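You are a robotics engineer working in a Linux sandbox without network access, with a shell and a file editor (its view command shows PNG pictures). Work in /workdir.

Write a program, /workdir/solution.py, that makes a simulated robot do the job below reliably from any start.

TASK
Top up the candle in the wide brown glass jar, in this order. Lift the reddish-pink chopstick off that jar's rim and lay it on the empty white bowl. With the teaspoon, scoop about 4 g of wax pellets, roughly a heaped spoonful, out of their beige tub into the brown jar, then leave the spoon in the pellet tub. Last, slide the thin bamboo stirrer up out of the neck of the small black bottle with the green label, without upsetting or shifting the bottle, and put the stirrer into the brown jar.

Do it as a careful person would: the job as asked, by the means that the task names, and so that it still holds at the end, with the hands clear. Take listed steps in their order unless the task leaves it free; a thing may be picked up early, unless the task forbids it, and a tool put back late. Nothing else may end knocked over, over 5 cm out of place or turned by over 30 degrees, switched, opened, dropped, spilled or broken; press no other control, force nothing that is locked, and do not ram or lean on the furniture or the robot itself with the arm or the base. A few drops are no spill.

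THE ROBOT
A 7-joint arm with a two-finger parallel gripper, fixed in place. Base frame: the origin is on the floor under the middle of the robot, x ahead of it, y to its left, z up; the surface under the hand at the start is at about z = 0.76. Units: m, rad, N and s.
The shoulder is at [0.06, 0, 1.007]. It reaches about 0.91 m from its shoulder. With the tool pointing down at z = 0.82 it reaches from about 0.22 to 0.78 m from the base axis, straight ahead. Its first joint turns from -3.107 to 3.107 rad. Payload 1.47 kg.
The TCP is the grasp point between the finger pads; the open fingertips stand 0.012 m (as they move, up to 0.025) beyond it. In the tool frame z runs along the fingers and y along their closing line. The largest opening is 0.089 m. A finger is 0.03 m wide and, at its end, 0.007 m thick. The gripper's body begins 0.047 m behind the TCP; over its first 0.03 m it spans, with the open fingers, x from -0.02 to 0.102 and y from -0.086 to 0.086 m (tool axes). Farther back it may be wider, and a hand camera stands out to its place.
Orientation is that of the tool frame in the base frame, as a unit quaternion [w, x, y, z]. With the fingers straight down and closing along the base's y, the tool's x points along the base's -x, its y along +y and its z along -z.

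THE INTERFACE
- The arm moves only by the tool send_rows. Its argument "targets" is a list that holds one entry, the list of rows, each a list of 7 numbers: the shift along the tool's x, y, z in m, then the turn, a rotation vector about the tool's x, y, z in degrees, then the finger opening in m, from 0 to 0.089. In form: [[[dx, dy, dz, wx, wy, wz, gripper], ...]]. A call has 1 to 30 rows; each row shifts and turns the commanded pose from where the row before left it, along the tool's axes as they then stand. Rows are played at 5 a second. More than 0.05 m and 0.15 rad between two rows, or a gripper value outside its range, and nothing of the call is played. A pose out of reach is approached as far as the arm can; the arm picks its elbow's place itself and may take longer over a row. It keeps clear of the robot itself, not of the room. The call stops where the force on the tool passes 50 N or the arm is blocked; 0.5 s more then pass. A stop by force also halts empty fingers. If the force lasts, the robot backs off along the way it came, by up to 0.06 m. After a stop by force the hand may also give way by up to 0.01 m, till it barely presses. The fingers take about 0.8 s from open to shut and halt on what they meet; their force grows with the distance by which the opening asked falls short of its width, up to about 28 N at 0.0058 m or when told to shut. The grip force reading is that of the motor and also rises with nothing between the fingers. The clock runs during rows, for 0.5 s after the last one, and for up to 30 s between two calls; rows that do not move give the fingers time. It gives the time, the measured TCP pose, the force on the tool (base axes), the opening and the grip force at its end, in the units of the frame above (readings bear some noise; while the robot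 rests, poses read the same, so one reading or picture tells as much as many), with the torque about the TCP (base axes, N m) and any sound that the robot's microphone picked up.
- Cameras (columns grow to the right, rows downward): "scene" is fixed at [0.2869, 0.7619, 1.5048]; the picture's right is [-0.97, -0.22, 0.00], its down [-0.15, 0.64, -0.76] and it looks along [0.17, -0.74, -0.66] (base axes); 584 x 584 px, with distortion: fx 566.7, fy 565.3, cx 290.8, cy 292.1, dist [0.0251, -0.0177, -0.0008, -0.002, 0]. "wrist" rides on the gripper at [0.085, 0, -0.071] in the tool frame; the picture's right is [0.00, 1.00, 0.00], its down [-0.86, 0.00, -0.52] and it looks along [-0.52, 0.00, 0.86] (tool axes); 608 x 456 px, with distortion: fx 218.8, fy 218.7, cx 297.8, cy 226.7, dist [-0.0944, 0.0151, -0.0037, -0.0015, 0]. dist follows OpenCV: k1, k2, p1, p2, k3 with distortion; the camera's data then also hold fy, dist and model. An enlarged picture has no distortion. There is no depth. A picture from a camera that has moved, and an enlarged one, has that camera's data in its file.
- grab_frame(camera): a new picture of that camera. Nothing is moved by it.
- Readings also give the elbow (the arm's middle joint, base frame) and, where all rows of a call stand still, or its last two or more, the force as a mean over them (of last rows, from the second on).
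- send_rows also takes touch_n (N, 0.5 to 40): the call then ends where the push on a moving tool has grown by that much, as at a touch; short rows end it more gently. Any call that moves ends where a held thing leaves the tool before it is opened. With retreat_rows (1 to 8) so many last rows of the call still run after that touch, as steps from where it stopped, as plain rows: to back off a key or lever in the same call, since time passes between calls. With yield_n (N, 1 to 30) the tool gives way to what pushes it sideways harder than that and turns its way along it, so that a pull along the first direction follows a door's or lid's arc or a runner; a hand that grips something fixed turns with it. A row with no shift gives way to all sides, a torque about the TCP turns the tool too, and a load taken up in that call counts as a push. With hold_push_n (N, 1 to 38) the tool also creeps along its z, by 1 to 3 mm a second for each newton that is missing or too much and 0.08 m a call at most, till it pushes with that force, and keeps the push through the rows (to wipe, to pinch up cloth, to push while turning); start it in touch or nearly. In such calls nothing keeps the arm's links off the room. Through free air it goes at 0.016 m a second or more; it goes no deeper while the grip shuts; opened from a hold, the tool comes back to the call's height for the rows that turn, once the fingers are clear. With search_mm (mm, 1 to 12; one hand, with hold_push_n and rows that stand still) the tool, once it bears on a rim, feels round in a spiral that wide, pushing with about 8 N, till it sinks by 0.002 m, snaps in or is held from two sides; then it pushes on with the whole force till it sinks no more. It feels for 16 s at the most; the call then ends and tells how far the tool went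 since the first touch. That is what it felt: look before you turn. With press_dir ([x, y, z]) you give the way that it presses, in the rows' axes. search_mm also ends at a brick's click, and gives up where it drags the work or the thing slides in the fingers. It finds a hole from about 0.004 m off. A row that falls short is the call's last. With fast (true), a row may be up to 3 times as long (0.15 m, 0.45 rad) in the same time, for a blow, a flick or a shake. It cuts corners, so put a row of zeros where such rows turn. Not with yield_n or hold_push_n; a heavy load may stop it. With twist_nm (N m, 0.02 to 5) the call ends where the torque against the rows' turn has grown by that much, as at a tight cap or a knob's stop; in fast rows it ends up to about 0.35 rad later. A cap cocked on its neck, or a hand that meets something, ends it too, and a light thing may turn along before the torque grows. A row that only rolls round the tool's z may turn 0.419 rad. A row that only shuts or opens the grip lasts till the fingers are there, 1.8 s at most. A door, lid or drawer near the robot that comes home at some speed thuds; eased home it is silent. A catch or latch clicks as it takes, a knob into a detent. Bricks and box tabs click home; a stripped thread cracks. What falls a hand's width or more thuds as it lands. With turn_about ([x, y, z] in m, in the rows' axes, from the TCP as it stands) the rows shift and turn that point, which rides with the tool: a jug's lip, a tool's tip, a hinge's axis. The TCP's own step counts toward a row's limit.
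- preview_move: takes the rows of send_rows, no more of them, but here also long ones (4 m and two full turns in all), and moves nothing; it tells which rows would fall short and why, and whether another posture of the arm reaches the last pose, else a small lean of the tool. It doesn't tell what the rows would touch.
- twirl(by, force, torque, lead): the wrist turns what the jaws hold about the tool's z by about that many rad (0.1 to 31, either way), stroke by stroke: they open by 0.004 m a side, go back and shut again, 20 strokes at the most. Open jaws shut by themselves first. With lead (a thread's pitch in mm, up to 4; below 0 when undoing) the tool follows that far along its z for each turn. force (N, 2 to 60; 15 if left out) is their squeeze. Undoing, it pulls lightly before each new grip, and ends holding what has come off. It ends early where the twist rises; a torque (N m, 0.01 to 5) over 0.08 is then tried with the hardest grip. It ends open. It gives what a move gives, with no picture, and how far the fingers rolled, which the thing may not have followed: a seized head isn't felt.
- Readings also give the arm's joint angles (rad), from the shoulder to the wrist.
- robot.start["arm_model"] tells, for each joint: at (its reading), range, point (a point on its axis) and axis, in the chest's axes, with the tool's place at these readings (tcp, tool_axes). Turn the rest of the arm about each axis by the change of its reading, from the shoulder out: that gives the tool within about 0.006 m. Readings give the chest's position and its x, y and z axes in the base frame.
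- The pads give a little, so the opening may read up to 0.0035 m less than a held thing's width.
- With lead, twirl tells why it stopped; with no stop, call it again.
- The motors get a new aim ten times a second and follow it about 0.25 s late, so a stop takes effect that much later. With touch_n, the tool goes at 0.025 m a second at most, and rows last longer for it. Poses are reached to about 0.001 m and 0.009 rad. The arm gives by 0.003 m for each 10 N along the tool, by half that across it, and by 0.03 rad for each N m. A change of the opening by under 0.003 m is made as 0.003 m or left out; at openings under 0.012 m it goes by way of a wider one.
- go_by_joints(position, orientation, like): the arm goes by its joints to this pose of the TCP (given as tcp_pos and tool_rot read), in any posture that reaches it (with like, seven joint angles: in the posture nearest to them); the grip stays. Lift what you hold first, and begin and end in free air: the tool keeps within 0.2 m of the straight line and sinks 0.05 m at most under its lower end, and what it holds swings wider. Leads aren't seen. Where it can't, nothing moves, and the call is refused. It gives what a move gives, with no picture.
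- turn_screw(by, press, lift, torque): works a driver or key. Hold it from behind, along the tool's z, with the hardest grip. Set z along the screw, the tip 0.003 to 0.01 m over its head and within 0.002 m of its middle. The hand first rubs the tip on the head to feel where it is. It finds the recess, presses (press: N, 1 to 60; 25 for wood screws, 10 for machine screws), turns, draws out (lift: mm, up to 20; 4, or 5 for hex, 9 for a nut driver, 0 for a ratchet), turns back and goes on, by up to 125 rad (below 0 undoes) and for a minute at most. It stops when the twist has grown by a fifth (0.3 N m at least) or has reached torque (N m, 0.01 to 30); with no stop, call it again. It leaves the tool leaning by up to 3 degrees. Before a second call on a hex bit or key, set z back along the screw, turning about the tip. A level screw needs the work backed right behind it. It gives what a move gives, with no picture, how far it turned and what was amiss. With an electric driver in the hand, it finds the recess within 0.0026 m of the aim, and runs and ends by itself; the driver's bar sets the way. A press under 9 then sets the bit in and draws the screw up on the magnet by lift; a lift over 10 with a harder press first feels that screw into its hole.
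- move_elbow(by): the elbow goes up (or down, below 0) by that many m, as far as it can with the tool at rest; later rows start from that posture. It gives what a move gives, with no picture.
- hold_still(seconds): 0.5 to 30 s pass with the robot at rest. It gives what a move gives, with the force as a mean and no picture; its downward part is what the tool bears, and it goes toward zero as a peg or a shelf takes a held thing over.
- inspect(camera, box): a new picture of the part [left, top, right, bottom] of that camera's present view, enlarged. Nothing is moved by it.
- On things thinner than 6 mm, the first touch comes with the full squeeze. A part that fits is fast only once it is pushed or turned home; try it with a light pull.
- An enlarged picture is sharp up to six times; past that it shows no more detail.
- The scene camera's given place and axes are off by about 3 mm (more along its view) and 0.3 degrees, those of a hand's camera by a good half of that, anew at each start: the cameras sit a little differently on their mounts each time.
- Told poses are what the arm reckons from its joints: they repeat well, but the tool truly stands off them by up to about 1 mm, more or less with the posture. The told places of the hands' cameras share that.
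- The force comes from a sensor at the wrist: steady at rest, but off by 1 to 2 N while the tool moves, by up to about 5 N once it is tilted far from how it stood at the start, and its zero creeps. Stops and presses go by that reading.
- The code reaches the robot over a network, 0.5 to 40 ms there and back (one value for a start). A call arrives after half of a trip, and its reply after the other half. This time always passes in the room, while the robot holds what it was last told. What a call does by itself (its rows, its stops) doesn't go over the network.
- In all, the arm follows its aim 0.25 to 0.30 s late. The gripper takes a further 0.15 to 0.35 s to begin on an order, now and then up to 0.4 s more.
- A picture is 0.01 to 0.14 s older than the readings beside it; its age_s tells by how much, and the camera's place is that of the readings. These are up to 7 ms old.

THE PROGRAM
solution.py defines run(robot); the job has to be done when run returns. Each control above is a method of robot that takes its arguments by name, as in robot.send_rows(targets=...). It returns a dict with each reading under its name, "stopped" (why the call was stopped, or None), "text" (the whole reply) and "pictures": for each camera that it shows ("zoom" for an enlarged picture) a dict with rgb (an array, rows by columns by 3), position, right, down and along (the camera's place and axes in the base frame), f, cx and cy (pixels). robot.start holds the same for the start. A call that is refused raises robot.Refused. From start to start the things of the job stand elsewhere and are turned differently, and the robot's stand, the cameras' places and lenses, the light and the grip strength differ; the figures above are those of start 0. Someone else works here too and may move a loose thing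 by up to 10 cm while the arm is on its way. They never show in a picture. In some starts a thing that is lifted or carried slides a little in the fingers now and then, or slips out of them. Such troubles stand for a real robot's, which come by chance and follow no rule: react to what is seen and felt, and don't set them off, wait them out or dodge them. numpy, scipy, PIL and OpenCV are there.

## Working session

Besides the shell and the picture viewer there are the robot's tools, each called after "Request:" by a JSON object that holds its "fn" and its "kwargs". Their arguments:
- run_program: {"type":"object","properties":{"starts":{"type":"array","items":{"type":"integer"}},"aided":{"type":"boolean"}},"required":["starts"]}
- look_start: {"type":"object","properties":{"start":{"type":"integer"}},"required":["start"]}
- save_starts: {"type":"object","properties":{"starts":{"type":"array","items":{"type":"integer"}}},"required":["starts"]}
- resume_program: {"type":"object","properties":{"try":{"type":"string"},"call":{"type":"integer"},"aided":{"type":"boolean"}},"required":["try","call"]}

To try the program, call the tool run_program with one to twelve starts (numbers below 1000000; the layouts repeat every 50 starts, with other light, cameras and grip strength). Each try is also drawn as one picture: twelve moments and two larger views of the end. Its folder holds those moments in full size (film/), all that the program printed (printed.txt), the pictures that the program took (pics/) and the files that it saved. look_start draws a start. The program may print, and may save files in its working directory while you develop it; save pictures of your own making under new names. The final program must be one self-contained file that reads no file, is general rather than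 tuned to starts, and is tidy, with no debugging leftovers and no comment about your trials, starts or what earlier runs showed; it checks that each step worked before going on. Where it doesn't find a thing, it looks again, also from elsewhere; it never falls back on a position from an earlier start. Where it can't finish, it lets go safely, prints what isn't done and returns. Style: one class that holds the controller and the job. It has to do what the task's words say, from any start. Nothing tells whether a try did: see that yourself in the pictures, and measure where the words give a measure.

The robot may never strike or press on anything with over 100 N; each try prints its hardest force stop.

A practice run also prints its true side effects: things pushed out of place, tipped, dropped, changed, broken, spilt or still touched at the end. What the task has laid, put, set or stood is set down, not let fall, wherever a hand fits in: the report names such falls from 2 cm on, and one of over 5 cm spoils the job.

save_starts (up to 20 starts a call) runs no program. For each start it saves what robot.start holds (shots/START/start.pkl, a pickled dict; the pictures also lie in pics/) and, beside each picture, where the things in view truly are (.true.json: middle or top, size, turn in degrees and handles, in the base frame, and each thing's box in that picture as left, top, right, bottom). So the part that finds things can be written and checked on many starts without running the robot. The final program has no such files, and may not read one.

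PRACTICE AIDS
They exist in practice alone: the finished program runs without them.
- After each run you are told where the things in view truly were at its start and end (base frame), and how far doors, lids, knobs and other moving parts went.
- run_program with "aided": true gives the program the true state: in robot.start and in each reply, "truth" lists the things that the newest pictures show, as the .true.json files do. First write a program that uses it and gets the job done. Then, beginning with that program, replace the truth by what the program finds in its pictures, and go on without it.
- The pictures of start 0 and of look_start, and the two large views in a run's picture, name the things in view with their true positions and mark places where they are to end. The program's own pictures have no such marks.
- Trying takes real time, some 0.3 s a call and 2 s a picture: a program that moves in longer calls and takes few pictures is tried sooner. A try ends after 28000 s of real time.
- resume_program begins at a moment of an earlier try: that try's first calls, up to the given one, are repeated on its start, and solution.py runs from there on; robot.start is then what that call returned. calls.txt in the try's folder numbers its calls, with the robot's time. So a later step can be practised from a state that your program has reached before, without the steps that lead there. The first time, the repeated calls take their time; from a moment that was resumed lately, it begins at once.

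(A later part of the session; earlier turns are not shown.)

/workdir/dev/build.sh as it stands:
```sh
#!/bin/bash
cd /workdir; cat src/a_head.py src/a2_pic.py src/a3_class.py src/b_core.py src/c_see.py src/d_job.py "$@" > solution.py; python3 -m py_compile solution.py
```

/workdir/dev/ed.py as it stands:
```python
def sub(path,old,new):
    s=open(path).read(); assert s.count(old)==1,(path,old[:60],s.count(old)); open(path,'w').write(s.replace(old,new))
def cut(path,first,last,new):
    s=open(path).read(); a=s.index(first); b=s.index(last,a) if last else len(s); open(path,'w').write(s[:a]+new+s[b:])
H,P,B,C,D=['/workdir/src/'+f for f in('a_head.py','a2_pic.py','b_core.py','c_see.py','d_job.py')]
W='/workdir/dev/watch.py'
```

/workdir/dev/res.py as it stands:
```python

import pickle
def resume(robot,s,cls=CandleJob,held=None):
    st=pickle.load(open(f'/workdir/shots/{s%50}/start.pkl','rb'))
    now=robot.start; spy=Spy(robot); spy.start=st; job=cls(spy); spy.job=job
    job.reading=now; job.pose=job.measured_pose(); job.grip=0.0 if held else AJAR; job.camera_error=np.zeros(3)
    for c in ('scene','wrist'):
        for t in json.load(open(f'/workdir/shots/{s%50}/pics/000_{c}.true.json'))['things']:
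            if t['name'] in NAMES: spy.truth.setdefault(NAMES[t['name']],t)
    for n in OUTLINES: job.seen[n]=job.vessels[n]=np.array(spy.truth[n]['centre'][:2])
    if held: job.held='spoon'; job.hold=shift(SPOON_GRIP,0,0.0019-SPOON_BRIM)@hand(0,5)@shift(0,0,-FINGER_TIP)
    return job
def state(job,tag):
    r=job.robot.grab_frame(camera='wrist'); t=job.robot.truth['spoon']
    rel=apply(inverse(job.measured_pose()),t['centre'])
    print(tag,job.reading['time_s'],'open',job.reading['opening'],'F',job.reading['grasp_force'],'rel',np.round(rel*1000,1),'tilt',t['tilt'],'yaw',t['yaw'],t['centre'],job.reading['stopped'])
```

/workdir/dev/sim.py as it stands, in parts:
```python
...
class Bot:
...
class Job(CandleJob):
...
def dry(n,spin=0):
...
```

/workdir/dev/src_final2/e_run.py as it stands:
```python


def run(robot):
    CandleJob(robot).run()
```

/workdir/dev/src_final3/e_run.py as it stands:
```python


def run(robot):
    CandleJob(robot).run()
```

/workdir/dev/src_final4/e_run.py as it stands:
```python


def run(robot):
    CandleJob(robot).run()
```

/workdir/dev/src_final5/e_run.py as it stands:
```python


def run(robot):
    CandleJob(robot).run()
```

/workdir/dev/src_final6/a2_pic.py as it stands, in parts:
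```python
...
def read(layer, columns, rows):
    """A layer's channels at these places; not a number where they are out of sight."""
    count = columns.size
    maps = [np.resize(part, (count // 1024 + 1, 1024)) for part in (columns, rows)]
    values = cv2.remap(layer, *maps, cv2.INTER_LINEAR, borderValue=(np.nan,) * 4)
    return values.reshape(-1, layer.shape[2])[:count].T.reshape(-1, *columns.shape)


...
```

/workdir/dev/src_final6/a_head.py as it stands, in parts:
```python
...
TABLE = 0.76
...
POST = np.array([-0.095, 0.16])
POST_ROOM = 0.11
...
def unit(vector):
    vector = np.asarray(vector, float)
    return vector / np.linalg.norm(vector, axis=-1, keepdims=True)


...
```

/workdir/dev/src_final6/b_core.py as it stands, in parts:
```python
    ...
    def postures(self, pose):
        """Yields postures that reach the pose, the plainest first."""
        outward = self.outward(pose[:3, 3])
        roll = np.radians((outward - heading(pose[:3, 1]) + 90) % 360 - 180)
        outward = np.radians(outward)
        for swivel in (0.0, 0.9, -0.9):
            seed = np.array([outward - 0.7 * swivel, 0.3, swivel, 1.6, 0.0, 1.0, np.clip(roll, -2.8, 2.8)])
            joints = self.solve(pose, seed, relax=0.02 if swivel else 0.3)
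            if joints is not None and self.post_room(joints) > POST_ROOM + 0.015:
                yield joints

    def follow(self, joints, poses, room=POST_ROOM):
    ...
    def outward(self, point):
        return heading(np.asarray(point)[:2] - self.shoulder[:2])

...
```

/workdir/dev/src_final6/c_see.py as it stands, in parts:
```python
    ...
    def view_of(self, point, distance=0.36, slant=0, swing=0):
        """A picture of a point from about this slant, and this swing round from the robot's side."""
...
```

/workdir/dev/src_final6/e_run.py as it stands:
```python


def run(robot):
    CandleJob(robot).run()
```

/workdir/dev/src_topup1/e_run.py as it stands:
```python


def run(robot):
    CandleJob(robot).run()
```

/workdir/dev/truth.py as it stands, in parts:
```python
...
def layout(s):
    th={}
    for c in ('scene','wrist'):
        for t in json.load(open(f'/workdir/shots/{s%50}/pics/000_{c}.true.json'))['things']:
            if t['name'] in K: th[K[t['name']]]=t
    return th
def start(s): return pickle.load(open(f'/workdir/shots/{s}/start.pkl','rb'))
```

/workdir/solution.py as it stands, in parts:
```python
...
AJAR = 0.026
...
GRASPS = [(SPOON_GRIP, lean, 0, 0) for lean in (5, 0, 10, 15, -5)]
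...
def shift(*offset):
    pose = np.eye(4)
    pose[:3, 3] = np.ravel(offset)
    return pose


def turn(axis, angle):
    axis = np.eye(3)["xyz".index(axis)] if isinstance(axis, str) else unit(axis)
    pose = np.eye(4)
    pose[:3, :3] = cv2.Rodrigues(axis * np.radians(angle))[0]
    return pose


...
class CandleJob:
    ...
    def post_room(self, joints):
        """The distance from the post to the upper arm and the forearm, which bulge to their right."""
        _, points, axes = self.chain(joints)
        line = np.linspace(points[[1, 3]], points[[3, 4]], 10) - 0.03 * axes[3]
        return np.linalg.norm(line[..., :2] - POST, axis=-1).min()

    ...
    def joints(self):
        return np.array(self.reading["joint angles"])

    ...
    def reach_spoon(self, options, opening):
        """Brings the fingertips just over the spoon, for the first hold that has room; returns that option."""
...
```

View /workdir/dev/m1.png

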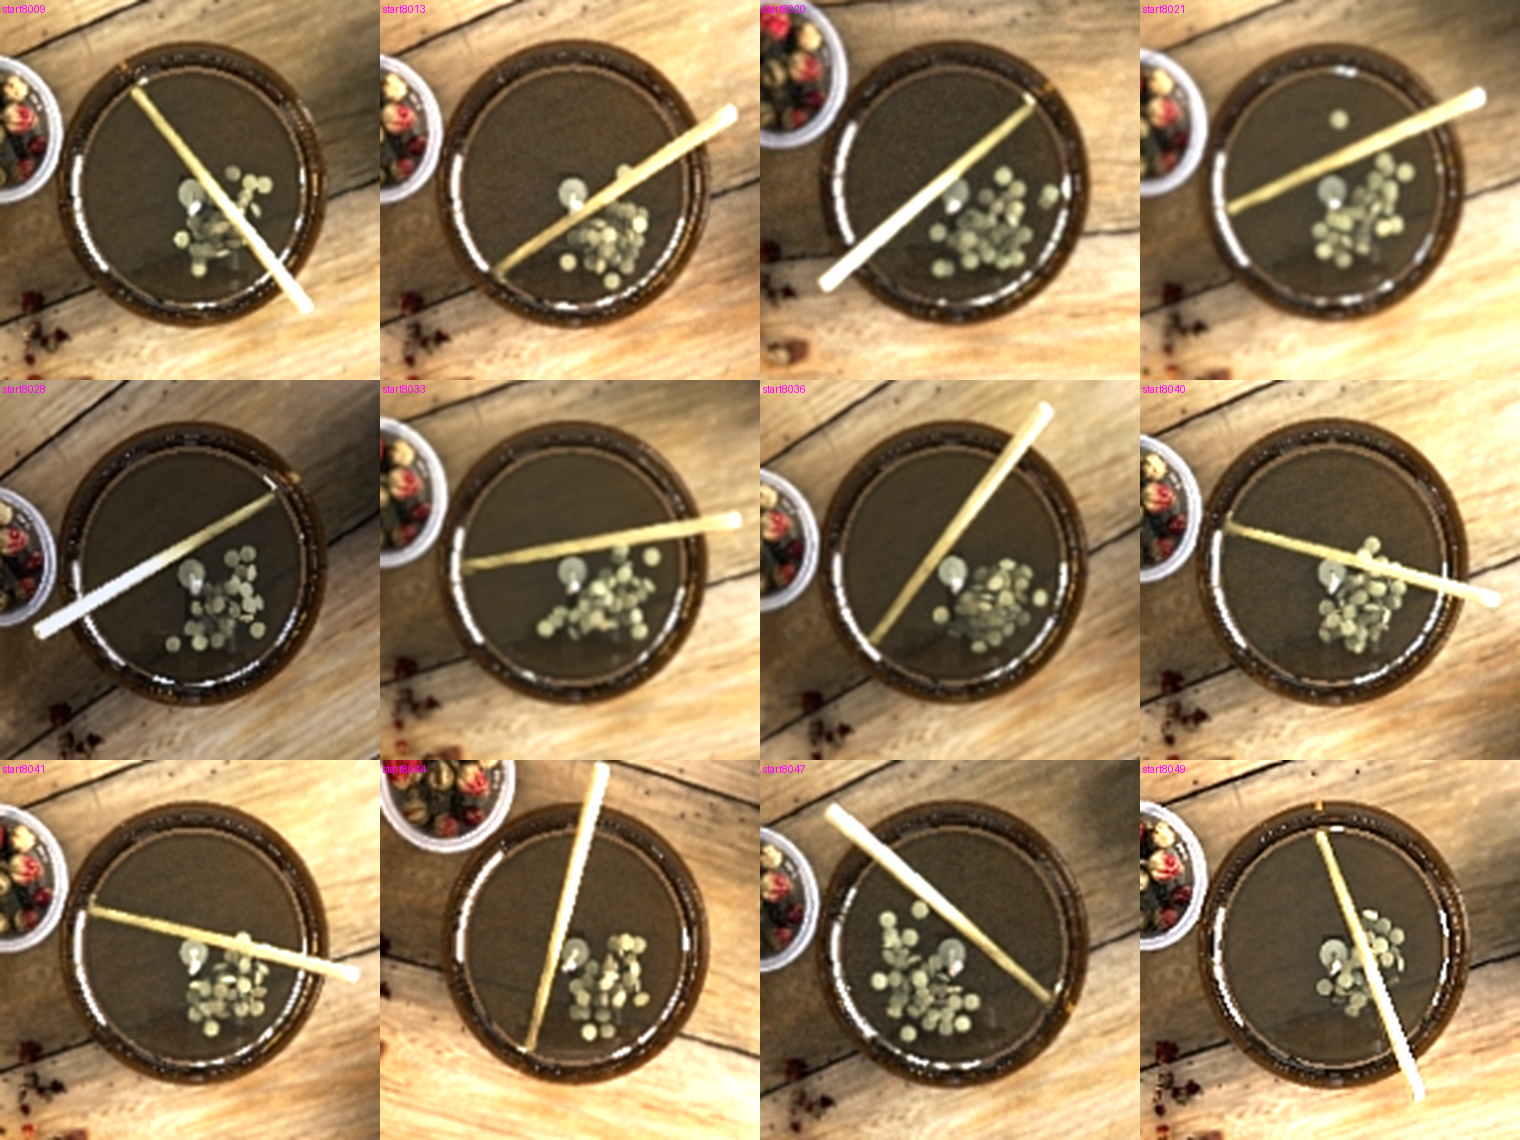

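View /workdir/dev/m2.png

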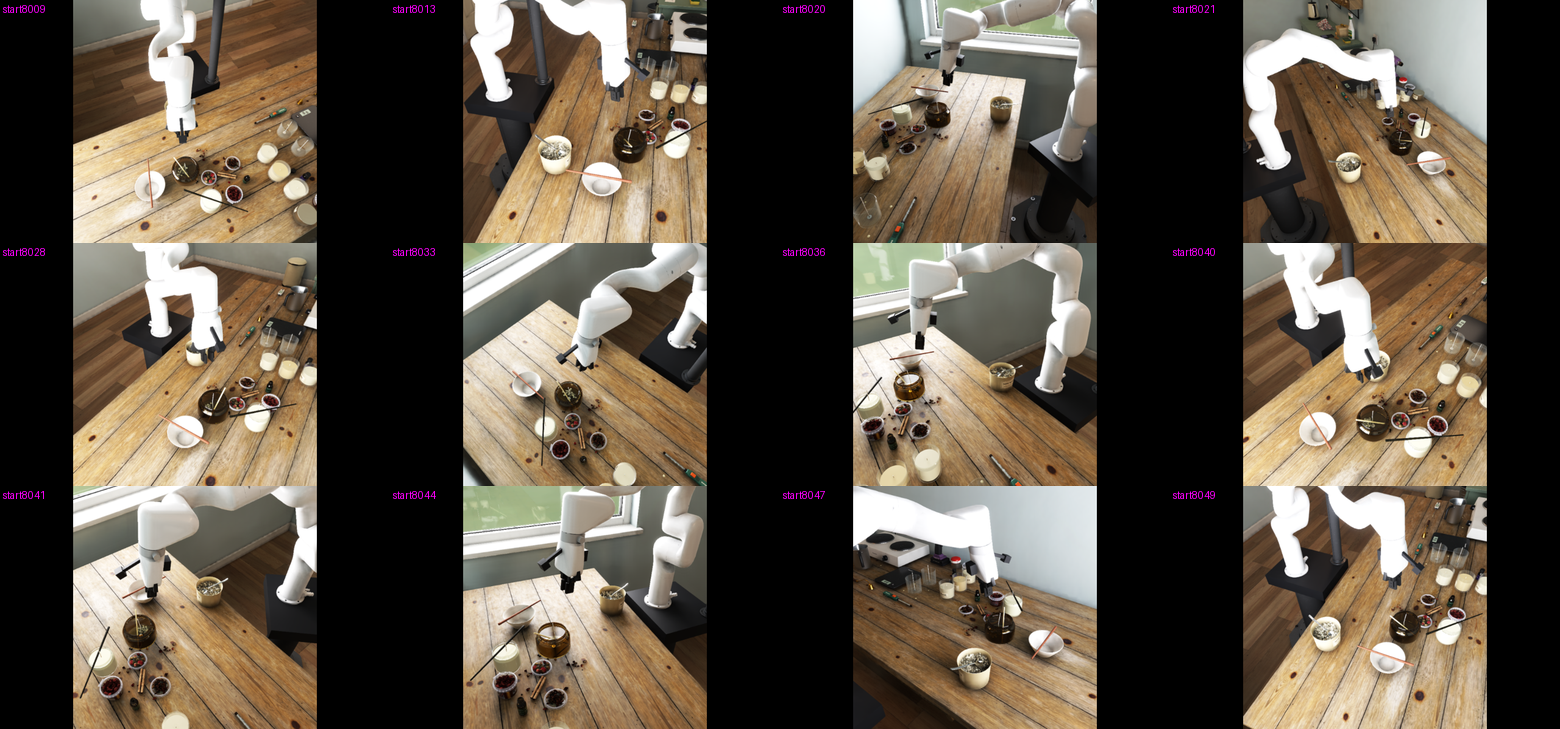

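View /workdir/runs/047_start8033/film.png

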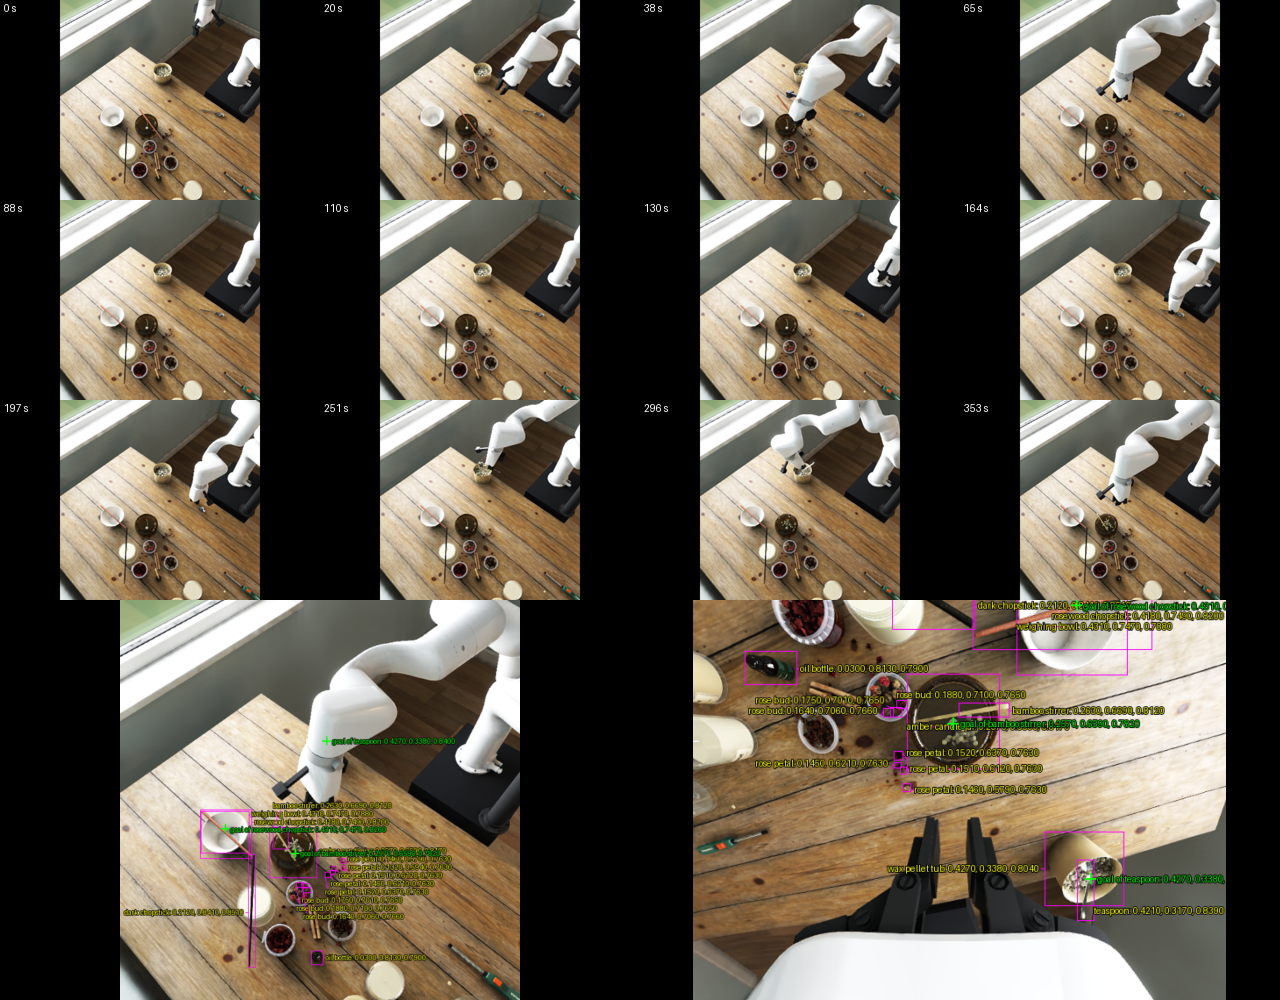

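```bash
cd /workdir
cat > dev/x18.py <<'EOF'
def run(robot):
    job=resume(robot,33,Watch); job.sticks={}; print('joints',job.joints(),'tcp',job.reading['tcp_pos'],'room',round(job.post_room(job.joints()),3))
    t=job.robot.truth['spoon']; job.spoon=shift(*t['centre'][:2],0.77)@turn('z',t['yaw'])@shift(0.047,0,0); job.confirm_spoon=lambda: None
    go=job.robot.go_by_joints; seen=[]
    def logged(**k):
        try: r=go(**k); out='ok '+str(r['joint angles'])
        except robot.Refused as e: out='REFUSED '+str(e)[:110]; raise
        finally:
            if len(seen)<6: seen.append(1); print(np.round(k['position'],2),np.round(k['like'],2),out)
        return r
    job.robot.go_by_joints=logged
    try: print(job.reach_spoon(GRASPS,AJAR))
    except RuntimeError as e: print(e)
EOF
dev/build.sh dev/aided.py dev/watch.py dev/res.py dev/x18.py
```

```text
(no output)
```

Request:
{"fn": "resume_program", "kwargs": {"try": "047_start8033", "call": 59, "aided": true}}

```text
start 8033: the program ran to its end; ended at 104 s after 27 calls; force stops 0; side effects: none; picture: runs/048_start8033/film.png
truly, at the start (base frame, m): rosewood chopstick middle [0.234, 0.652, 0.843], turned 168.0 degrees; weighing bowl middle [0.431, 0.747, 0.788], turned 112.0 degrees; teaspoon middle [0.043, 0.336, 0.767], turned -157.0 degrees; wax pellet tub middle [0.427, 0.338, 0.804], turned 12.0 degrees; amber candle jar middle [0.257, 0.659, 0.817], turned 0.0 degrees; bamboo stirrer middle [0.035, 0.812, 0.838], turned 168.0 degrees; oil bottle middle [0.029, 0.813, 0.79], turned -12.0 degrees
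truly, at the end (base frame, m): rosewood chopstick middle [0.419, 0.748, 0.82], turned 180.0 degrees; weighing bowl middle [0.431, 0.747, 0.788], turned 112.0 degrees; teaspoon middle [0.043, 0.336, 0.767], turned -157.0 degrees; wax pellet tub middle [0.427, 0.338, 0.804], turned 12.0 degrees; amber candle jar middle [0.257, 0.659, 0.817], turned 0.0 degrees; bamboo stirrer middle [0.035, 0.812, 0.838], turned 168.0 degrees; oil bottle middle [0.029, 0.813, 0.79], turned -12.0 degrees
joints [ 2.344 -1.585  0.911  2.854  0.108  1.524  1.279] tcp [-0.077, 0.0983, 0.9989] room 0.224
[-0.45 -0.08  1.27] [2.34 0.   0.91 1.27 0.11 1.52 1.28] ok [2.279, -0.003, 0.977, 1.269, 0.105, 1.524, 1.281]
   [3] refused go_by_joints: it found no way there; nothing moved
[0.05 0.47 1.  ] [ 1.56  0.   -0.01  1.93  0.08  1.24 -2.02] REFUSED it found no way there; nothing moved
[-0.45 -0.08  1.27] [2.28 0.   0.98 1.27 0.1  1.52 1.28] ok [2.281, 0.007, 0.981, 1.26, 0.096, 1.529, 1.285]
   [5] refused go_by_joints: it found no way there; nothing moved
[0.05 0.49 1.07] [ 0.8   0.    0.62  1.8   0.39  1.33 -2.32] REFUSED it found no way there; nothing moved
[-0.45 -0.08  1.27] [2.28 0.01 0.98 1.26 0.1  1.53 1.28] ok [2.281, 0.007, 0.981, 1.26, 0.096, 1.529, 1.285]
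[0.06 0.5  1.07] [ 2.34  0.   -0.66  1.79 -0.26  1.28 -1.69] REFUSED it found no way there; nothing moved
the spoon can't be reached
```

```bash
cd /workdir; cp dev/final_6.py solution.py; echo restored
```

```text
restored
```

```bash
cd /workdir
cd dev; export OMP_NUM_THREADS=1; cat > t19.py <<'EOF'
import sim; from sim import *
import io,contextlib,collections
old=Bot.go_by_joints; top=collections.defaultdict(float)
def go(s,position,orientation,like):
    top[s.n]=max(top[s.n],like[0]+like[2]); return old(s,position,orientation,like)
Bot.go_by_joints=go; fails=[]
for n in range(50):
    Bot.n=n
    with contextlib.redirect_stdout(io.StringIO()): j=dry(n)
    if 'FAIL' in j.msg: fails.append(n)
print('dry: fails',fails,'largest j1+j3',[(n,round(float(v),2)) for n,v in sorted(top.items(),key=lambda x:-x[1])[:5]])
rng=np.random.default_rng(0); top.clear(); bad=0
for it in range(300):
    Bot.n=it; n=rng.choice([33,33,15,39,9,2,13,40]); b=Bot(start(n)); j=Job(b); b.j=j; j.L=layout(n); j.msg=''
    c=np.array(j.L['spoon']['centre'][:2])+rng.uniform(0,.1)*unit(rng.normal(size=2))
    try: j.view_of((*c,TABLE),.36,*[(0,0),(0,0),(10,30),(20,-30)][it%4])
    except RuntimeError: bad+=1
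v=np.array(list(top.values())); print('views near the post: none possible',bad,'j1+j3 histogram',np.histogram(v,[0,1.8,2,2.2,2.34,2.6,9])[0])
EOF
echo before; python3 t19.py; cd ..; python3 - <<'EOF'
exec(open('dev/ed.py').read())
sub(B,'''        """Yields postures that reach the pose, the plainest first."""
''','''        """Yields postures that reach the pose without winding round the post, the plainest first."""
''')
sub(B,'''            if joints is not None and self.post_room(joints) > POST_ROOM + 0.015:
                yield joints
''','''            if (joints is not None and self.post_room(joints) > POST_ROOM + 0.015
                    and np.degrees(joints[0] + joints[2]) < self.outward(POST) - 10):
                yield joints
''')
EOF
cd dev; echo after; (python3 t19.py > /tmp/a.txt & (ROOM=0.03 timeout 250 python3 t14.py 1 60 | tail -1; timeout 200 python3 t14.py 2 60 | tail -1) > /tmp/b.txt; wait); cat /tmp/a.txt /tmp/b.txt
```

```text
before
dry: fails [] largest j1+j3 [(33, 2.06), (49, 2.06), (39, 2.06), (5, 2.06), (2, 2.06)]
views near the post: none possible 0 j1+j3 histogram [230  20  24   9   4  13]
after
dry: fails [] largest j1+j3 [(33, 2.06), (49, 2.06), (39, 2.06), (5, 2.06), (2, 2.06)]
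views near the post: none possible 0 j1+j3 histogram [234  39  27   0   0   0]
Counter({'ok': 55, "the spoon can't be reached": 5})
Counter({'ok': 60})
```

```bash
cd /workdir; dev/build.sh src/e_run.py; python3 dev/lint.py; cp solution.py dev/final_7.py; rm -rf dev/src_final7; cp -r src dev/src_final7; diff dev/final_6.py solution.py | wc -l
```

```text
unused ['__init__']
never read set() undefined attr set()
undefined set()
lines 1541 long [] trailing []
blank [] [92, 180]
9
```

Request:
{"fn": "run_program", "kwargs": {"starts": [9033,9015,9039,9002,9005,9035,9027,9003,9026,9018,9010,9042]}}

```text
start 9033: the program ran to its end; ended at 255 s after 196 calls; force stops 0; side effects: none; picture: runs/049_start9033/film.png
truly, at the start (base frame, m): rosewood chopstick middle [0.234, 0.652, 0.843], turned 168.0 degrees; weighing bowl middle [0.431, 0.747, 0.788], turned 112.0 degrees; teaspoon middle [0.043, 0.336, 0.767], turned -157.0 degrees; wax pellet tub middle [0.427, 0.338, 0.804], turned 12.0 degrees; amber candle jar middle [0.257, 0.659, 0.817], turned 0.0 degrees; bamboo stirrer middle [0.035, 0.812, 0.838], turned 168.0 degrees; oil bottle middle [0.029, 0.813, 0.79], turned -12.0 degrees; rose petal middle [0.146, 0.579, 0.763], turned 98.0 degrees
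truly, at the end (base frame, m): rosewood chopstick middle [0.419, 0.748, 0.82], turned -180.0 degrees; weighing bowl middle [0.431, 0.747, 0.788], turned 112.0 degrees; teaspoon middle [0.421, 0.32, 0.839], turned 76.0 degrees; wax pellet tub middle [0.427, 0.338, 0.804], turned 12.0 degrees; amber candle jar middle [0.257, 0.659, 0.817], turned 0.0 degrees; bamboo stirrer middle [0.263, 0.668, 0.811], turned 170.0 degrees; oil bottle middle [0.03, 0.813, 0.79], turned -12.0 degrees; rose petal middle [0.151, 0.612, 0.763], turned 101.0 degrees; rose petal middle [0.146, 0.579, 0.763], turned 98.0 degrees; rose petal middle [0.192, 0.671, 0.762], turned 97.0 degrees; rose petal middle [0.145, 0.621, 0.763], turned 10.0 degrees; rose petal middle [0.152, 0.637, 0.763], turned 33.0 degrees; rose petal middle [0.132, 0.594, 0.763], turned 96.0 degrees; rose bud middle [0.175, 0.701, 0.765], turned 11.0 degrees; rose bud middle [0.188, 0.71, 0.765], turned 12.0 degrees; rose bud middle [0.164, 0.706, 0.766], turned -165.0 degrees
The job is done.

start 9015: the program ran to its end; ended at 247 s after 163 calls; force stops 0; side effects: none; picture: runs/049_start9015/film.png
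truly, at the start (base frame, m): rosewood chopstick middle [0.234, 0.702, 0.843], turned 168.0 degrees; weighing bowl middle [0.418, 0.635, 0.788], turned 75.0 degrees; teaspoon middle [0.048, 0.348, 0.767], turned 2.0 degrees; wax pellet tub middle [0.257, 0.403, 0.804], turned 84.0 degrees; amber candle jar middle [0.257, 0.709, 0.817], turned 0.0 degrees; bamboo stirrer middle [0.035, 0.862, 0.838], turned 168.0 degrees; oil bottle middle [0.029, 0.863, 0.79], turned -12.0 degrees
truly, at the end (base frame, m): rosewood chopstick middle [0.418, 0.626, 0.82], turned -90.0 degrees; weighing bowl middle [0.418, 0.635, 0.788], turned 75.0 degrees; teaspoon middle [0.25, 0.382, 0.837], turned 76.0 degrees; wax pellet tub middle [0.258, 0.403, 0.804], turned 84.0 degrees; amber candle jar middle [0.257, 0.709, 0.817], turned 0.0 degrees; bamboo stirrer middle [0.263, 0.723, 0.812], turned 175.0 degrees; oil bottle middle [0.03, 0.863, 0.79], turned -12.0 degrees; rose petal middle [0.151, 0.662, 0.763], turned 101.0 degrees; rose petal middle [0.146, 0.629, 0.763], turned 98.0 degrees; rose petal middle [0.145, 0.671, 0.763], turned 10.0 degrees; rose petal middle [0.152, 0.687, 0.763], turned 33.0 degrees; rose petal middle [0.132, 0.644, 0.763], turned 96.0 degrees; rose bud middle [0.175, 0.751, 0.765], turned 11.0 degrees; rose bud middle [0.188, 0.76, 0.765], turned 12.0 degrees; rose bud middle [0.164, 0.756, 0.766], turned -165.0 degrees; dark chopstick middle [0.212, 0.891, 0.851], turned 135.0 degrees
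Trying to spoon the pellets into the jar: the spoon was moved.
The job is done.

start 9039: the program ran to its end; ended at 212 s after 129 calls; force stops 0; side effects: none; picture: runs/049_start9039/film.png
truly, at the start (base frame, m): rosewood chopstick middle [0.234, 0.652, 0.843], turned 168.0 degrees; weighing bowl middle [0.408, 0.707, 0.788], turned 4.0 degrees; teaspoon middle [0.057, 0.405, 0.767], turned -130.0 degrees; wax pellet tub middle [0.306, 0.33, 0.804], turned 8.0 degrees; amber candle jar middle [0.257, 0.659, 0.817], turned 0.0 degrees; bamboo stirrer middle [0.035, 0.812, 0.838], turned 168.0 degrees; oil bottle middle [0.029, 0.813, 0.79], turned -12.0 degrees
truly, at the end (base frame, m): rosewood chopstick middle [0.41, 0.696, 0.82], turned -75.0 degrees; weighing bowl middle [0.408, 0.707, 0.788], turned 4.0 degrees; teaspoon middle [0.3, 0.31, 0.838], turned 75.0 degrees; wax pellet tub middle [0.308, 0.331, 0.804], turned 8.0 degrees; amber candle jar middle [0.257, 0.659, 0.817], turned 0.0 degrees; bamboo stirrer middle [0.262, 0.673, 0.812], turned 178.0 degrees; oil bottle middle [0.03, 0.813, 0.79], turned -12.0 degrees; rose petal middle [0.151, 0.612, 0.763], turned 101.0 degrees; rose petal middle [0.146, 0.579, 0.763], turned 98.0 degrees; rose petal middle [0.192, 0.671, 0.762], turned 97.0 degrees; rose petal middle [0.145, 0.621, 0.763], turned 10.0 degrees; rose petal middle [0.152, 0.637, 0.763], turned 33.0 degrees; rose petal middle [0.132, 0.594, 0.763], turned 96.0 degrees; rose bud middle [0.175, 0.701, 0.765], turned 11.0 degrees; rose bud middle [0.188, 0.71, 0.765], turned 12.0 degrees; rose bud middle [0.164, 0.706, 0.766], turned -165.0 degrees
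The job is done.

start 9002: the program ran to its end; ended at 199 s after 130 calls; force stops 0; side effects: none; picture: runs/049_start9002/film.png
truly, at the start (base frame, m): rosewood chopstick middle [0.234, 0.652, 0.843], turned 168.0 degrees; weighing bowl middle [0.429, 0.581, 0.788], turned 132.0 degrees; teaspoon middle [0.035, 0.518, 0.767], turned -30.0 degrees; wax pellet tub middle [0.22, 0.429, 0.804], turned 151.0 degrees; amber candle jar middle [0.257, 0.659, 0.817], turned 0.0 degrees; bamboo stirrer middle [0.035, 0.812, 0.838], turned 168.0 degrees; oil bottle middle [0.029, 0.813, 0.79], turned -12.0 degrees
truly, at the end (base frame, m): rosewood chopstick middle [0.43, 0.562, 0.82], turned -90.0 degrees; weighing bowl middle [0.429, 0.581, 0.788], turned 132.0 degrees; teaspoon middle [0.217, 0.41, 0.839], turned 74.0 degrees; wax pellet tub middle [0.223, 0.43, 0.804], turned 150.0 degrees; amber candle jar middle [0.257, 0.659, 0.817], turned 0.0 degrees; bamboo stirrer middle [0.25, 0.664, 0.811], turned 33.0 degrees; oil bottle middle [0.03, 0.813, 0.79], turned -12.0 degrees; rose petal middle [0.151, 0.612, 0.763], turned 101.0 degrees; rose petal middle [0.146, 0.579, 0.763], turned 98.0 degrees; rose petal middle [0.145, 0.621, 0.763], turned 10.0 degrees; rose petal middle [0.152, 0.637, 0.763], turned 33.0 degrees; rose petal middle [0.132, 0.594, 0.763], turned 96.0 degrees; rose bud middle [0.175, 0.701, 0.765], turned 11.0 degrees; rose bud middle [0.188, 0.71, 0.765], turned 12.0 degrees; rose bud middle [0.164, 0.706, 0.766], turned -165.0 degrees; dark chopstick middle [0.212, 0.841, 0.851], turned 135.0 degrees
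The job is done.

start 9005: the program ran to its end; ended at 204 s after 150 calls; force stops 0; side effects: none; picture: runs/049_start9005/film.png
truly, at the start (base frame, m): rosewood chopstick middle [0.234, 0.652, 0.843], turned 168.0 degrees; weighing bowl middle [0.433, 0.678, 0.788], turned -176.0 degrees; teaspoon middle [0.223, 0.441, 0.767], turned 0.0 degrees; wax pellet tub middle [0.453, 0.418, 0.804], turned -147.0 degrees; amber candle jar middle [0.257, 0.659, 0.817], turned 0.0 degrees; bamboo stirrer middle [0.035, 0.812, 0.838], turned 168.0 degrees; oil bottle middle [0.029, 0.813, 0.79], turned -12.0 degrees
truly, at the end (base frame, m): rosewood chopstick middle [0.422, 0.669, 0.82], turned -135.0 degrees; weighing bowl middle [0.433, 0.678, 0.788], turned -176.0 degrees; teaspoon middle [0.447, 0.399, 0.839], turned 77.0 degrees; wax pellet tub middle [0.453, 0.418, 0.804], turned -147.0 degrees; amber candle jar middle [0.257, 0.659, 0.817], turned 0.0 degrees; bamboo stirrer middle [0.266, 0.656, 0.812], turned 95.0 degrees; oil bottle middle [0.03, 0.813, 0.79], turned -12.0 degrees; rose petal middle [0.151, 0.612, 0.763], turned 101.0 degrees; rose petal middle [0.146, 0.579, 0.763], turned 98.0 degrees; rose petal middle [0.145, 0.621, 0.763], turned 10.0 degrees; rose petal middle [0.152, 0.637, 0.763], turned 33.0 degrees; rose petal middle [0.132, 0.594, 0.763], turned 96.0 degrees; rose bud middle [0.175, 0.701, 0.765], turned 11.0 degrees; rose bud middle [0.188, 0.71, 0.765], turned 12.0 degrees; rose bud middle [0.164, 0.706, 0.766], turned -165.0 degrees; dark chopstick middle [0.212, 0.841, 0.851], turned 135.0 degrees
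The job is done.

start 9035: the program ran to its end; ended at 197 s after 138 calls; force stops 0; side effects: none; picture: runs/049_start9035/film.png
truly, at the start (base frame, m): rosewood chopstick middle [0.284, 0.702, 0.843], turned 168.0 degrees; weighing bowl middle [0.466, 0.655, 0.788], turned 158.0 degrees; teaspoon middle [0.197, 0.374, 0.767], turned 14.0 degrees; wax pellet tub middle [0.138, 0.559, 0.804], turned 178.0 degrees; amber candle jar middle [0.307, 0.709, 0.817], turned 0.0 degrees; bamboo stirrer middle [0.085, 0.862, 0.838], turned 168.0 degrees; oil bottle middle [0.079, 0.863, 0.79], turned -12.0 degrees
truly, at the end (base frame, m): rosewood chopstick middle [0.456, 0.645, 0.82], turned -135.0 degrees; weighing bowl middle [0.466, 0.655, 0.788], turned 157.0 degrees; teaspoon middle [0.132, 0.539, 0.838], turned 71.0 degrees; wax pellet tub middle [0.139, 0.559, 0.804], turned 178.0 degrees; amber candle jar middle [0.307, 0.709, 0.817], turned 0.0 degrees; bamboo stirrer middle [0.31, 0.725, 0.812], turned -173.0 degrees; oil bottle middle [0.08, 0.863, 0.79], turned -12.0 degrees; rose petal middle [0.201, 0.662, 0.763], turned 101.0 degrees; rose petal middle [0.196, 0.629, 0.763], turned 98.0 degrees; rose petal middle [0.195, 0.671, 0.763], turned 10.0 degrees; rose petal middle [0.242, 0.721, 0.762], turned 97.0 degrees; rose petal middle [0.202, 0.687, 0.763], turned 33.0 degrees; rose petal middle [0.182, 0.644, 0.763], turned 96.0 degrees; rose bud middle [0.225, 0.751, 0.765], turned 11.0 degrees; rose bud middle [0.238, 0.76, 0.765], turned 12.0 degrees; rose bud middle [0.214, 0.756, 0.766], turned -165.0 degrees
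The job is done.

start 9027: the program ran to its end; ended at 207 s after 142 calls; force stops 0; side effects: none; picture: runs/049_start9027/film.png
truly, at the start (base frame, m): rosewood chopstick middle [0.662, 0.332, 0.843], turned 123.0 degrees; weighing bowl middle [0.807, 0.191, 0.788], turned 111.0 degrees; teaspoon middle [0.199, 0.282, 0.767], turned 128.0 degrees; wax pellet tub middle [0.408, 0.138, 0.804], turned -86.0 degrees; amber candle jar middle [0.683, 0.32, 0.817], turned -45.0 degrees; bamboo stirrer middle [0.634, 0.585, 0.838], turned 123.0 degrees; oil bottle middle [0.631, 0.59, 0.79], turned -57.0 degrees; lighter key middle [0.221, 0.663, 0.78], slid to -0.0 (shut 0.0, open 0.004); candle lighter middle [0.238, 0.645, 0.769], turned -45.0 degrees; wicked jar middle [0.318, 0.728, 0.816], turned -45.0 degrees
truly, at the end (base frame, m): rosewood chopstick middle [0.8, 0.192, 0.82], turned -180.0 degrees; weighing bowl middle [0.807, 0.191, 0.788], turned 111.0 degrees; teaspoon middle [0.39, 0.128, 0.839], turned 28.0 degrees; wax pellet tub middle [0.41, 0.137, 0.804], turned -86.0 degrees; amber candle jar middle [0.683, 0.32, 0.817], turned -45.0 degrees; bamboo stirrer middle [0.685, 0.331, 0.812], turned -30.0 degrees; oil bottle middle [0.631, 0.59, 0.79], turned -57.0 degrees; rose petal middle [0.575, 0.361, 0.763], turned 56.0 degrees; rose petal middle [0.548, 0.341, 0.763], turned 53.0 degrees; rose petal middle [0.577, 0.372, 0.763], turned -35.0 degrees; rose petal middle [0.593, 0.379, 0.763], turned -12.0 degrees; rose petal middle [0.549, 0.362, 0.763], turned 51.0 degrees; rose bud middle [0.655, 0.408, 0.765], turned -34.0 degrees; rose bud middle [0.67, 0.404, 0.765], turned -33.0 degrees; rose bud middle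 [0.65, 0.418, 0.766], turned 150.0 degrees; dark chopstick middle [0.78, 0.48, 0.851], turned 90.0 degrees
truly, parts that move: lighter key slides from 0 (shut) to 4 (open) mm: -0 at the start, -0 to -0 on the way, -0 at the end
The job is done.

start 9003: the program ran to its end; ended at 210 s after 131 calls; force stops 0; side effects: none; picture: runs/049_start9003/film.png
truly, at the start (base frame, m): rosewood chopstick middle [0.602, -0.234, 0.843], turned 77.0 degrees; weighing bowl middle [0.471, -0.427, 0.788], turned 142.0 degrees; teaspoon middle [0.377, -0.222, 0.767], turned 94.0 degrees; wax pellet tub middle [0.299, -0.039, 0.804], turned 161.0 degrees; amber candle jar middle [0.609, -0.257, 0.817], turned -90.0 degrees; bamboo stirrer middle [0.762, -0.036, 0.838], turned 78.0 degrees; oil bottle middle [0.763, -0.03, 0.79], turned -102.0 degrees; rose petal middle [0.587, -0.152, 0.763], turned -57.0 degrees; rose petal middle [0.624, -0.059, 0.763], turned -102.0 degrees; rose bud middle [0.651, -0.176, 0.765], turned -79.0 degrees; rose bud middle [0.656, -0.165, 0.766], turned 105.0 degrees; star anise middle [0.654, -0.057, 0.768], turned -59.0 degrees; star anise middle [0.644, -0.041, 0.765], turned -102.0 degrees; rose bud middle [0.66, -0.188, 0.765], turned -78.0 degrees; rose bud middle [0.672, -0.155, 0.769], turned 39.0 degrees; rose bud middle [0.671, -0.171, 0.767], turned 12.0 degrees
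truly, at the end (base frame, m): rosewood chopstick middle [0.458, -0.423, 0.82], turned 165.0 degrees; weighing bowl middle [0.471, -0.427, 0.788], turned 142.0 degrees; teaspoon middle [0.28, -0.032, 0.839], turned -23.0 degrees; wax pellet tub middle [0.299, -0.039, 0.804], turned 161.0 degrees; amber candle jar middle [0.609, -0.257, 0.817], turned -90.0 degrees; bamboo stirrer middle [0.621, -0.268, 0.812], turned -150.0 degrees; oil bottle middle [0.763, -0.03, 0.79], turned -102.0 degrees; rose petal middle [0.562, -0.151, 0.763], turned 11.0 degrees; rose petal middle [0.529, -0.146, 0.763], turned 8.0 degrees; rose petal middle [0.571, -0.145, 0.763], turned -80.0 degrees; rose petal middle [0.587, -0.152, 0.763], turned -57.0 degrees; rose petal middle [0.544, -0.132, 0.763], turned 6.0 degrees; rose bud middle [0.651, -0.176, 0.765], turned -79.0 degrees; rose bud middle [0.66, -0.188, 0.765], turned -78.0 degrees; rose bud middle [0.656, -0.165, 0.766], turned 105.0 degrees; rose petal middle [0.669, -0.228, 0.763], turned -9.0 degrees
truly, parts that move: lighter key slides from 0 (shut) to 4 (open) mm: -0 at the start, -0 to -0 on the way, -0 at the end
The job is done.

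start 9026: the program ran to its end; ended at 265 s after 195 calls; force stops 0; side effects: none; picture: runs/049_start9026/film.png
truly, at the start (base frame, m): rosewood chopstick middle [0.284, 0.702, 0.843], turned 168.0 degrees; weighing bowl middle [0.491, 0.697, 0.788], turned 14.0 degrees; teaspoon middle [0.024, 0.434, 0.767], turned 47.0 degrees; wax pellet tub middle [0.496, 0.436, 0.804], turned -158.0 degrees; amber candle jar middle [0.307, 0.709, 0.817], turned 0.0 degrees; bamboo stirrer middle [0.085, 0.862, 0.838], turned 168.0 degrees; oil bottle middle [0.079, 0.863, 0.79], turned -12.0 degrees; rose petal middle [0.196, 0.629, 0.763], turned 98.0 degrees; rose petal middle [0.201, 0.662, 0.763], turned 101.0 degrees; rose petal middle [0.195, 0.671, 0.763], turned 10.0 degrees; rose petal middle [0.202, 0.687, 0.763], turned 33.0 degrees; rose petal middle [0.109, 0.724, 0.763], turned -12.0 degrees; star anise middle [0.09, 0.744, 0.765], turned -12.0 degrees; star anise middle [0.107, 0.754, 0.768], turned 31.0 degrees; rose bud middle [0.214, 0.756, 0.766], turned -165.0 degrees; rose bud middle [0.225, 0.751, 0.765], turned 11.0 degrees
truly, at the end (base frame, m): rosewood chopstick middle [0.478, 0.691, 0.82], turned -150.0 degrees; weighing bowl middle [0.491, 0.697, 0.788], turned 14.0 degrees; teaspoon middle [0.487, 0.417, 0.84], turned 74.0 degrees; wax pellet tub middle [0.495, 0.438, 0.804], turned -158.0 degrees; amber candle jar middle [0.307, 0.709, 0.817], turned 0.0 degrees; bamboo stirrer middle [0.297, 0.708, 0.812], turned -56.0 degrees; oil bottle middle [0.08, 0.863, 0.79], turned -12.0 degrees; rose petal middle [0.201, 0.662, 0.763], turned 101.0 degrees; rose petal middle [0.196, 0.629, 0.763], turned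 98.0 degrees; rose petal middle [0.195, 0.671, 0.763], turned 10.0 degrees; rose petal middle [0.202, 0.687, 0.763], turned 33.0 degrees; rose petal middle [0.182, 0.644, 0.763], turned 96.0 degrees; rose bud middle [0.225, 0.751, 0.765], turned 11.0 degrees; rose bud middle [0.238, 0.76, 0.765], turned 12.0 degrees; rose bud middle [0.214, 0.756, 0.766], turned -165.0 degrees; dark chopstick middle [0.262, 0.891, 0.851], turned 135.0 degrees
truly, parts that move: lighter key slides from 0 (shut) to 4 (open) mm: -0 at the start, -0 to -0 on the way, -0 at the end
Trying to spoon the pellets into the jar: the spoon slipped out of the fingers.
The job is done.

start 9018: the program ran to its end; ended at 205 s after 129 calls; force stops 0; side effects: none; picture: runs/049_start9018/film.png
truly, at the start (base frame, m): rosewood chopstick middle [0.284, 0.652, 0.843], turned 168.0 degrees; weighing bowl middle [0.465, 0.532, 0.788], turned -89.0 degrees; teaspoon middle [0.228, 0.49, 0.767], turned 166.0 degrees; wax pellet tub middle [0.377, 0.341, 0.804], turned 116.0 degrees; amber candle jar middle [0.307, 0.659, 0.817], turned 0.0 degrees; bamboo stirrer middle [0.085, 0.812, 0.838], turned 168.0 degrees; oil bottle middle [0.079, 0.813, 0.79], turned -12.0 degrees; rose petal middle [0.196, 0.579, 0.763], turned 98.0 degrees; rose petal middle [0.201, 0.612, 0.763], turned 101.0 degrees; rose petal middle [0.195, 0.621, 0.763], turned 10.0 degrees; rose petal middle [0.202, 0.637, 0.763], turned 33.0 degrees
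truly, at the end (base frame, m): rosewood chopstick middle [0.463, 0.521, 0.82], turned -105.0 degrees; weighing bowl middle [0.465, 0.532, 0.788], turned -89.0 degrees; teaspoon middle [0.371, 0.322, 0.838], turned 71.0 degrees; wax pellet tub middle [0.377, 0.341, 0.804], turned 116.0 degrees; amber candle jar middle [0.307, 0.659, 0.817], turned 0.0 degrees; bamboo stirrer middle [0.313, 0.671, 0.812], turned 175.0 degrees; oil bottle middle [0.08, 0.813, 0.79], turned -12.0 degrees; rose petal middle [0.201, 0.612, 0.763], turned 101.0 degrees; rose petal middle [0.196, 0.579, 0.763], turned 98.0 degrees; rose petal middle [0.195, 0.621, 0.763], turned 10.0 degrees; rose petal middle [0.202, 0.637, 0.763], turned 33.0 degrees; rose petal middle [0.182, 0.594, 0.763], turned 96.0 degrees; rose bud middle [0.225, 0.701, 0.765], turned 11.0 degrees; rose bud middle [0.238, 0.71, 0.765], turned 12.0 degrees; rose bud middle [0.214, 0.706, 0.766], turned -165.0 degrees; dark chopstick middle [0.262, 0.841, 0.851], turned 135.0 degrees
truly, parts that move: right table drawer slides from 0 (shut) to 320 (open) mm: 0 at the start, 0 to 0 on the way, 0 at the end
The job is done.

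start 9010: the program ran to its end; ended at 206 s after 126 calls; force stops 0; side effects: none; picture: runs/049_start9010/film.png
truly, at the start (base frame, m): rosewood chopstick middle [0.652, -0.284, 0.843], turned 77.0 degrees; weighing bowl middle [0.578, -0.472, 0.788], turned 117.0 degrees; teaspoon middle [0.34, 0.057, 0.767], turned -141.0 degrees; wax pellet tub middle [0.332, -0.433, 0.804], turned -170.0 degrees; amber candle jar middle [0.659, -0.307, 0.817], turned -90.0 degrees; bamboo stirrer middle [0.812, -0.086, 0.838], turned 78.0 degrees; oil bottle middle [0.813, -0.08, 0.79], turned -102.0 degrees; lighter key middle [0.575, 0.262, 0.78], slid to -0.0 (shut 0.0, open 0.004); candle lighter middle [0.575, 0.237, 0.769], turned -90.0 degrees
truly, at the end (base frame, m): rosewood chopstick middle [0.567, -0.47, 0.82], turned 165.0 degrees; weighing bowl middle [0.578, -0.472, 0.788], turned 117.0 degrees; teaspoon middle [0.31, -0.422, 0.837], turned -26.0 degrees; wax pellet tub middle [0.332, -0.434, 0.804], turned -170.0 degrees; amber candle jar middle [0.659, -0.307, 0.817], turned -90.0 degrees; bamboo stirrer middle [0.66, -0.315, 0.811], turned 39.0 degrees; oil bottle middle [0.813, -0.08, 0.79], turned -102.0 degrees; rose petal middle [0.612, -0.201, 0.763], turned 11.0 degrees; rose petal middle [0.579, -0.196, 0.763], turned 8.0 degrees; rose petal middle [0.621, -0.196, 0.763], turned -80.0 degrees; rose petal middle [0.637, -0.202, 0.763], turned -57.0 degrees; rose petal middle [0.594, -0.183, 0.763], turned 6.0 degrees; rose bud middle [0.701, -0.226, 0.765], turned -79.0 degrees; rose bud middle [0.71, -0.238, 0.765], turned -78.0 degrees; rose bud middle [0.706, -0.215, 0.766], turned 105.0 degrees; dark chopstick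 middle [0.841, -0.262, 0.851], turned 45.0 degrees
truly, parts that move: lighter key slides from 0 (shut) to 4 (open) mm: -0 at the start, -0 to -0 on the way, -0 at the end
The job is done.

start 9042: the program ran to its end; ended at 206 s after 150 calls; force stops 0; side effects: none; picture: runs/049_start9042/film.png
truly, at the start (base frame, m): rosewood chopstick middle [0.334, 0.652, 0.843], turned 168.0 degrees; weighing bowl middle [0.531, 0.62, 0.788], turned 23.0 degrees; teaspoon middle [-0.024, 0.436, 0.767], turned -26.0 degrees; wax pellet tub middle [0.567, 0.382, 0.804], turned 48.0 degrees; amber candle jar middle [0.357, 0.659, 0.817], turned 0.0 degrees; bamboo stirrer middle [0.135, 0.812, 0.838], turned 168.0 degrees; oil bottle middle [0.129, 0.813, 0.79], turned -12.0 degrees
truly, at the end (base frame, m): rosewood chopstick middle [0.521, 0.615, 0.82], turned -150.0 degrees; weighing bowl middle [0.531, 0.62, 0.788], turned 23.0 degrees; teaspoon middle [0.558, 0.36, 0.839], turned 68.0 degrees; wax pellet tub middle [0.572, 0.378, 0.804], turned 47.0 degrees; amber candle jar middle [0.357, 0.659, 0.817], turned 0.0 degrees; bamboo stirrer middle [0.365, 0.658, 0.811], turned 106.0 degrees; oil bottle middle [0.13, 0.813, 0.79], turned -12.0 degrees; rose petal middle [0.251, 0.612, 0.763], turned 101.0 degrees; rose petal middle [0.246, 0.579, 0.763], turned 98.0 degrees; rose petal middle [0.245, 0.621, 0.763], turned 10.0 degrees; rose petal middle [0.252, 0.637, 0.763], turned 33.0 degrees; rose petal middle [0.232, 0.594, 0.763], turned 96.0 degrees; rose bud middle [0.275, 0.701, 0.765], turned 11.0 degrees; rose bud middle [0.288, 0.71, 0.765], turned 12.0 degrees; rose bud middle [0.264, 0.706, 0.766], turned -165.0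 degrees; dark chopstick middle [0.312, 0.841, 0.851], turned 135.0 degrees
truly, parts that move: lighter key slides from 0 (shut) to 4 (open) mm: -0 at the start, -0 to -0 on the way, -0 at the end
The job is done.
```

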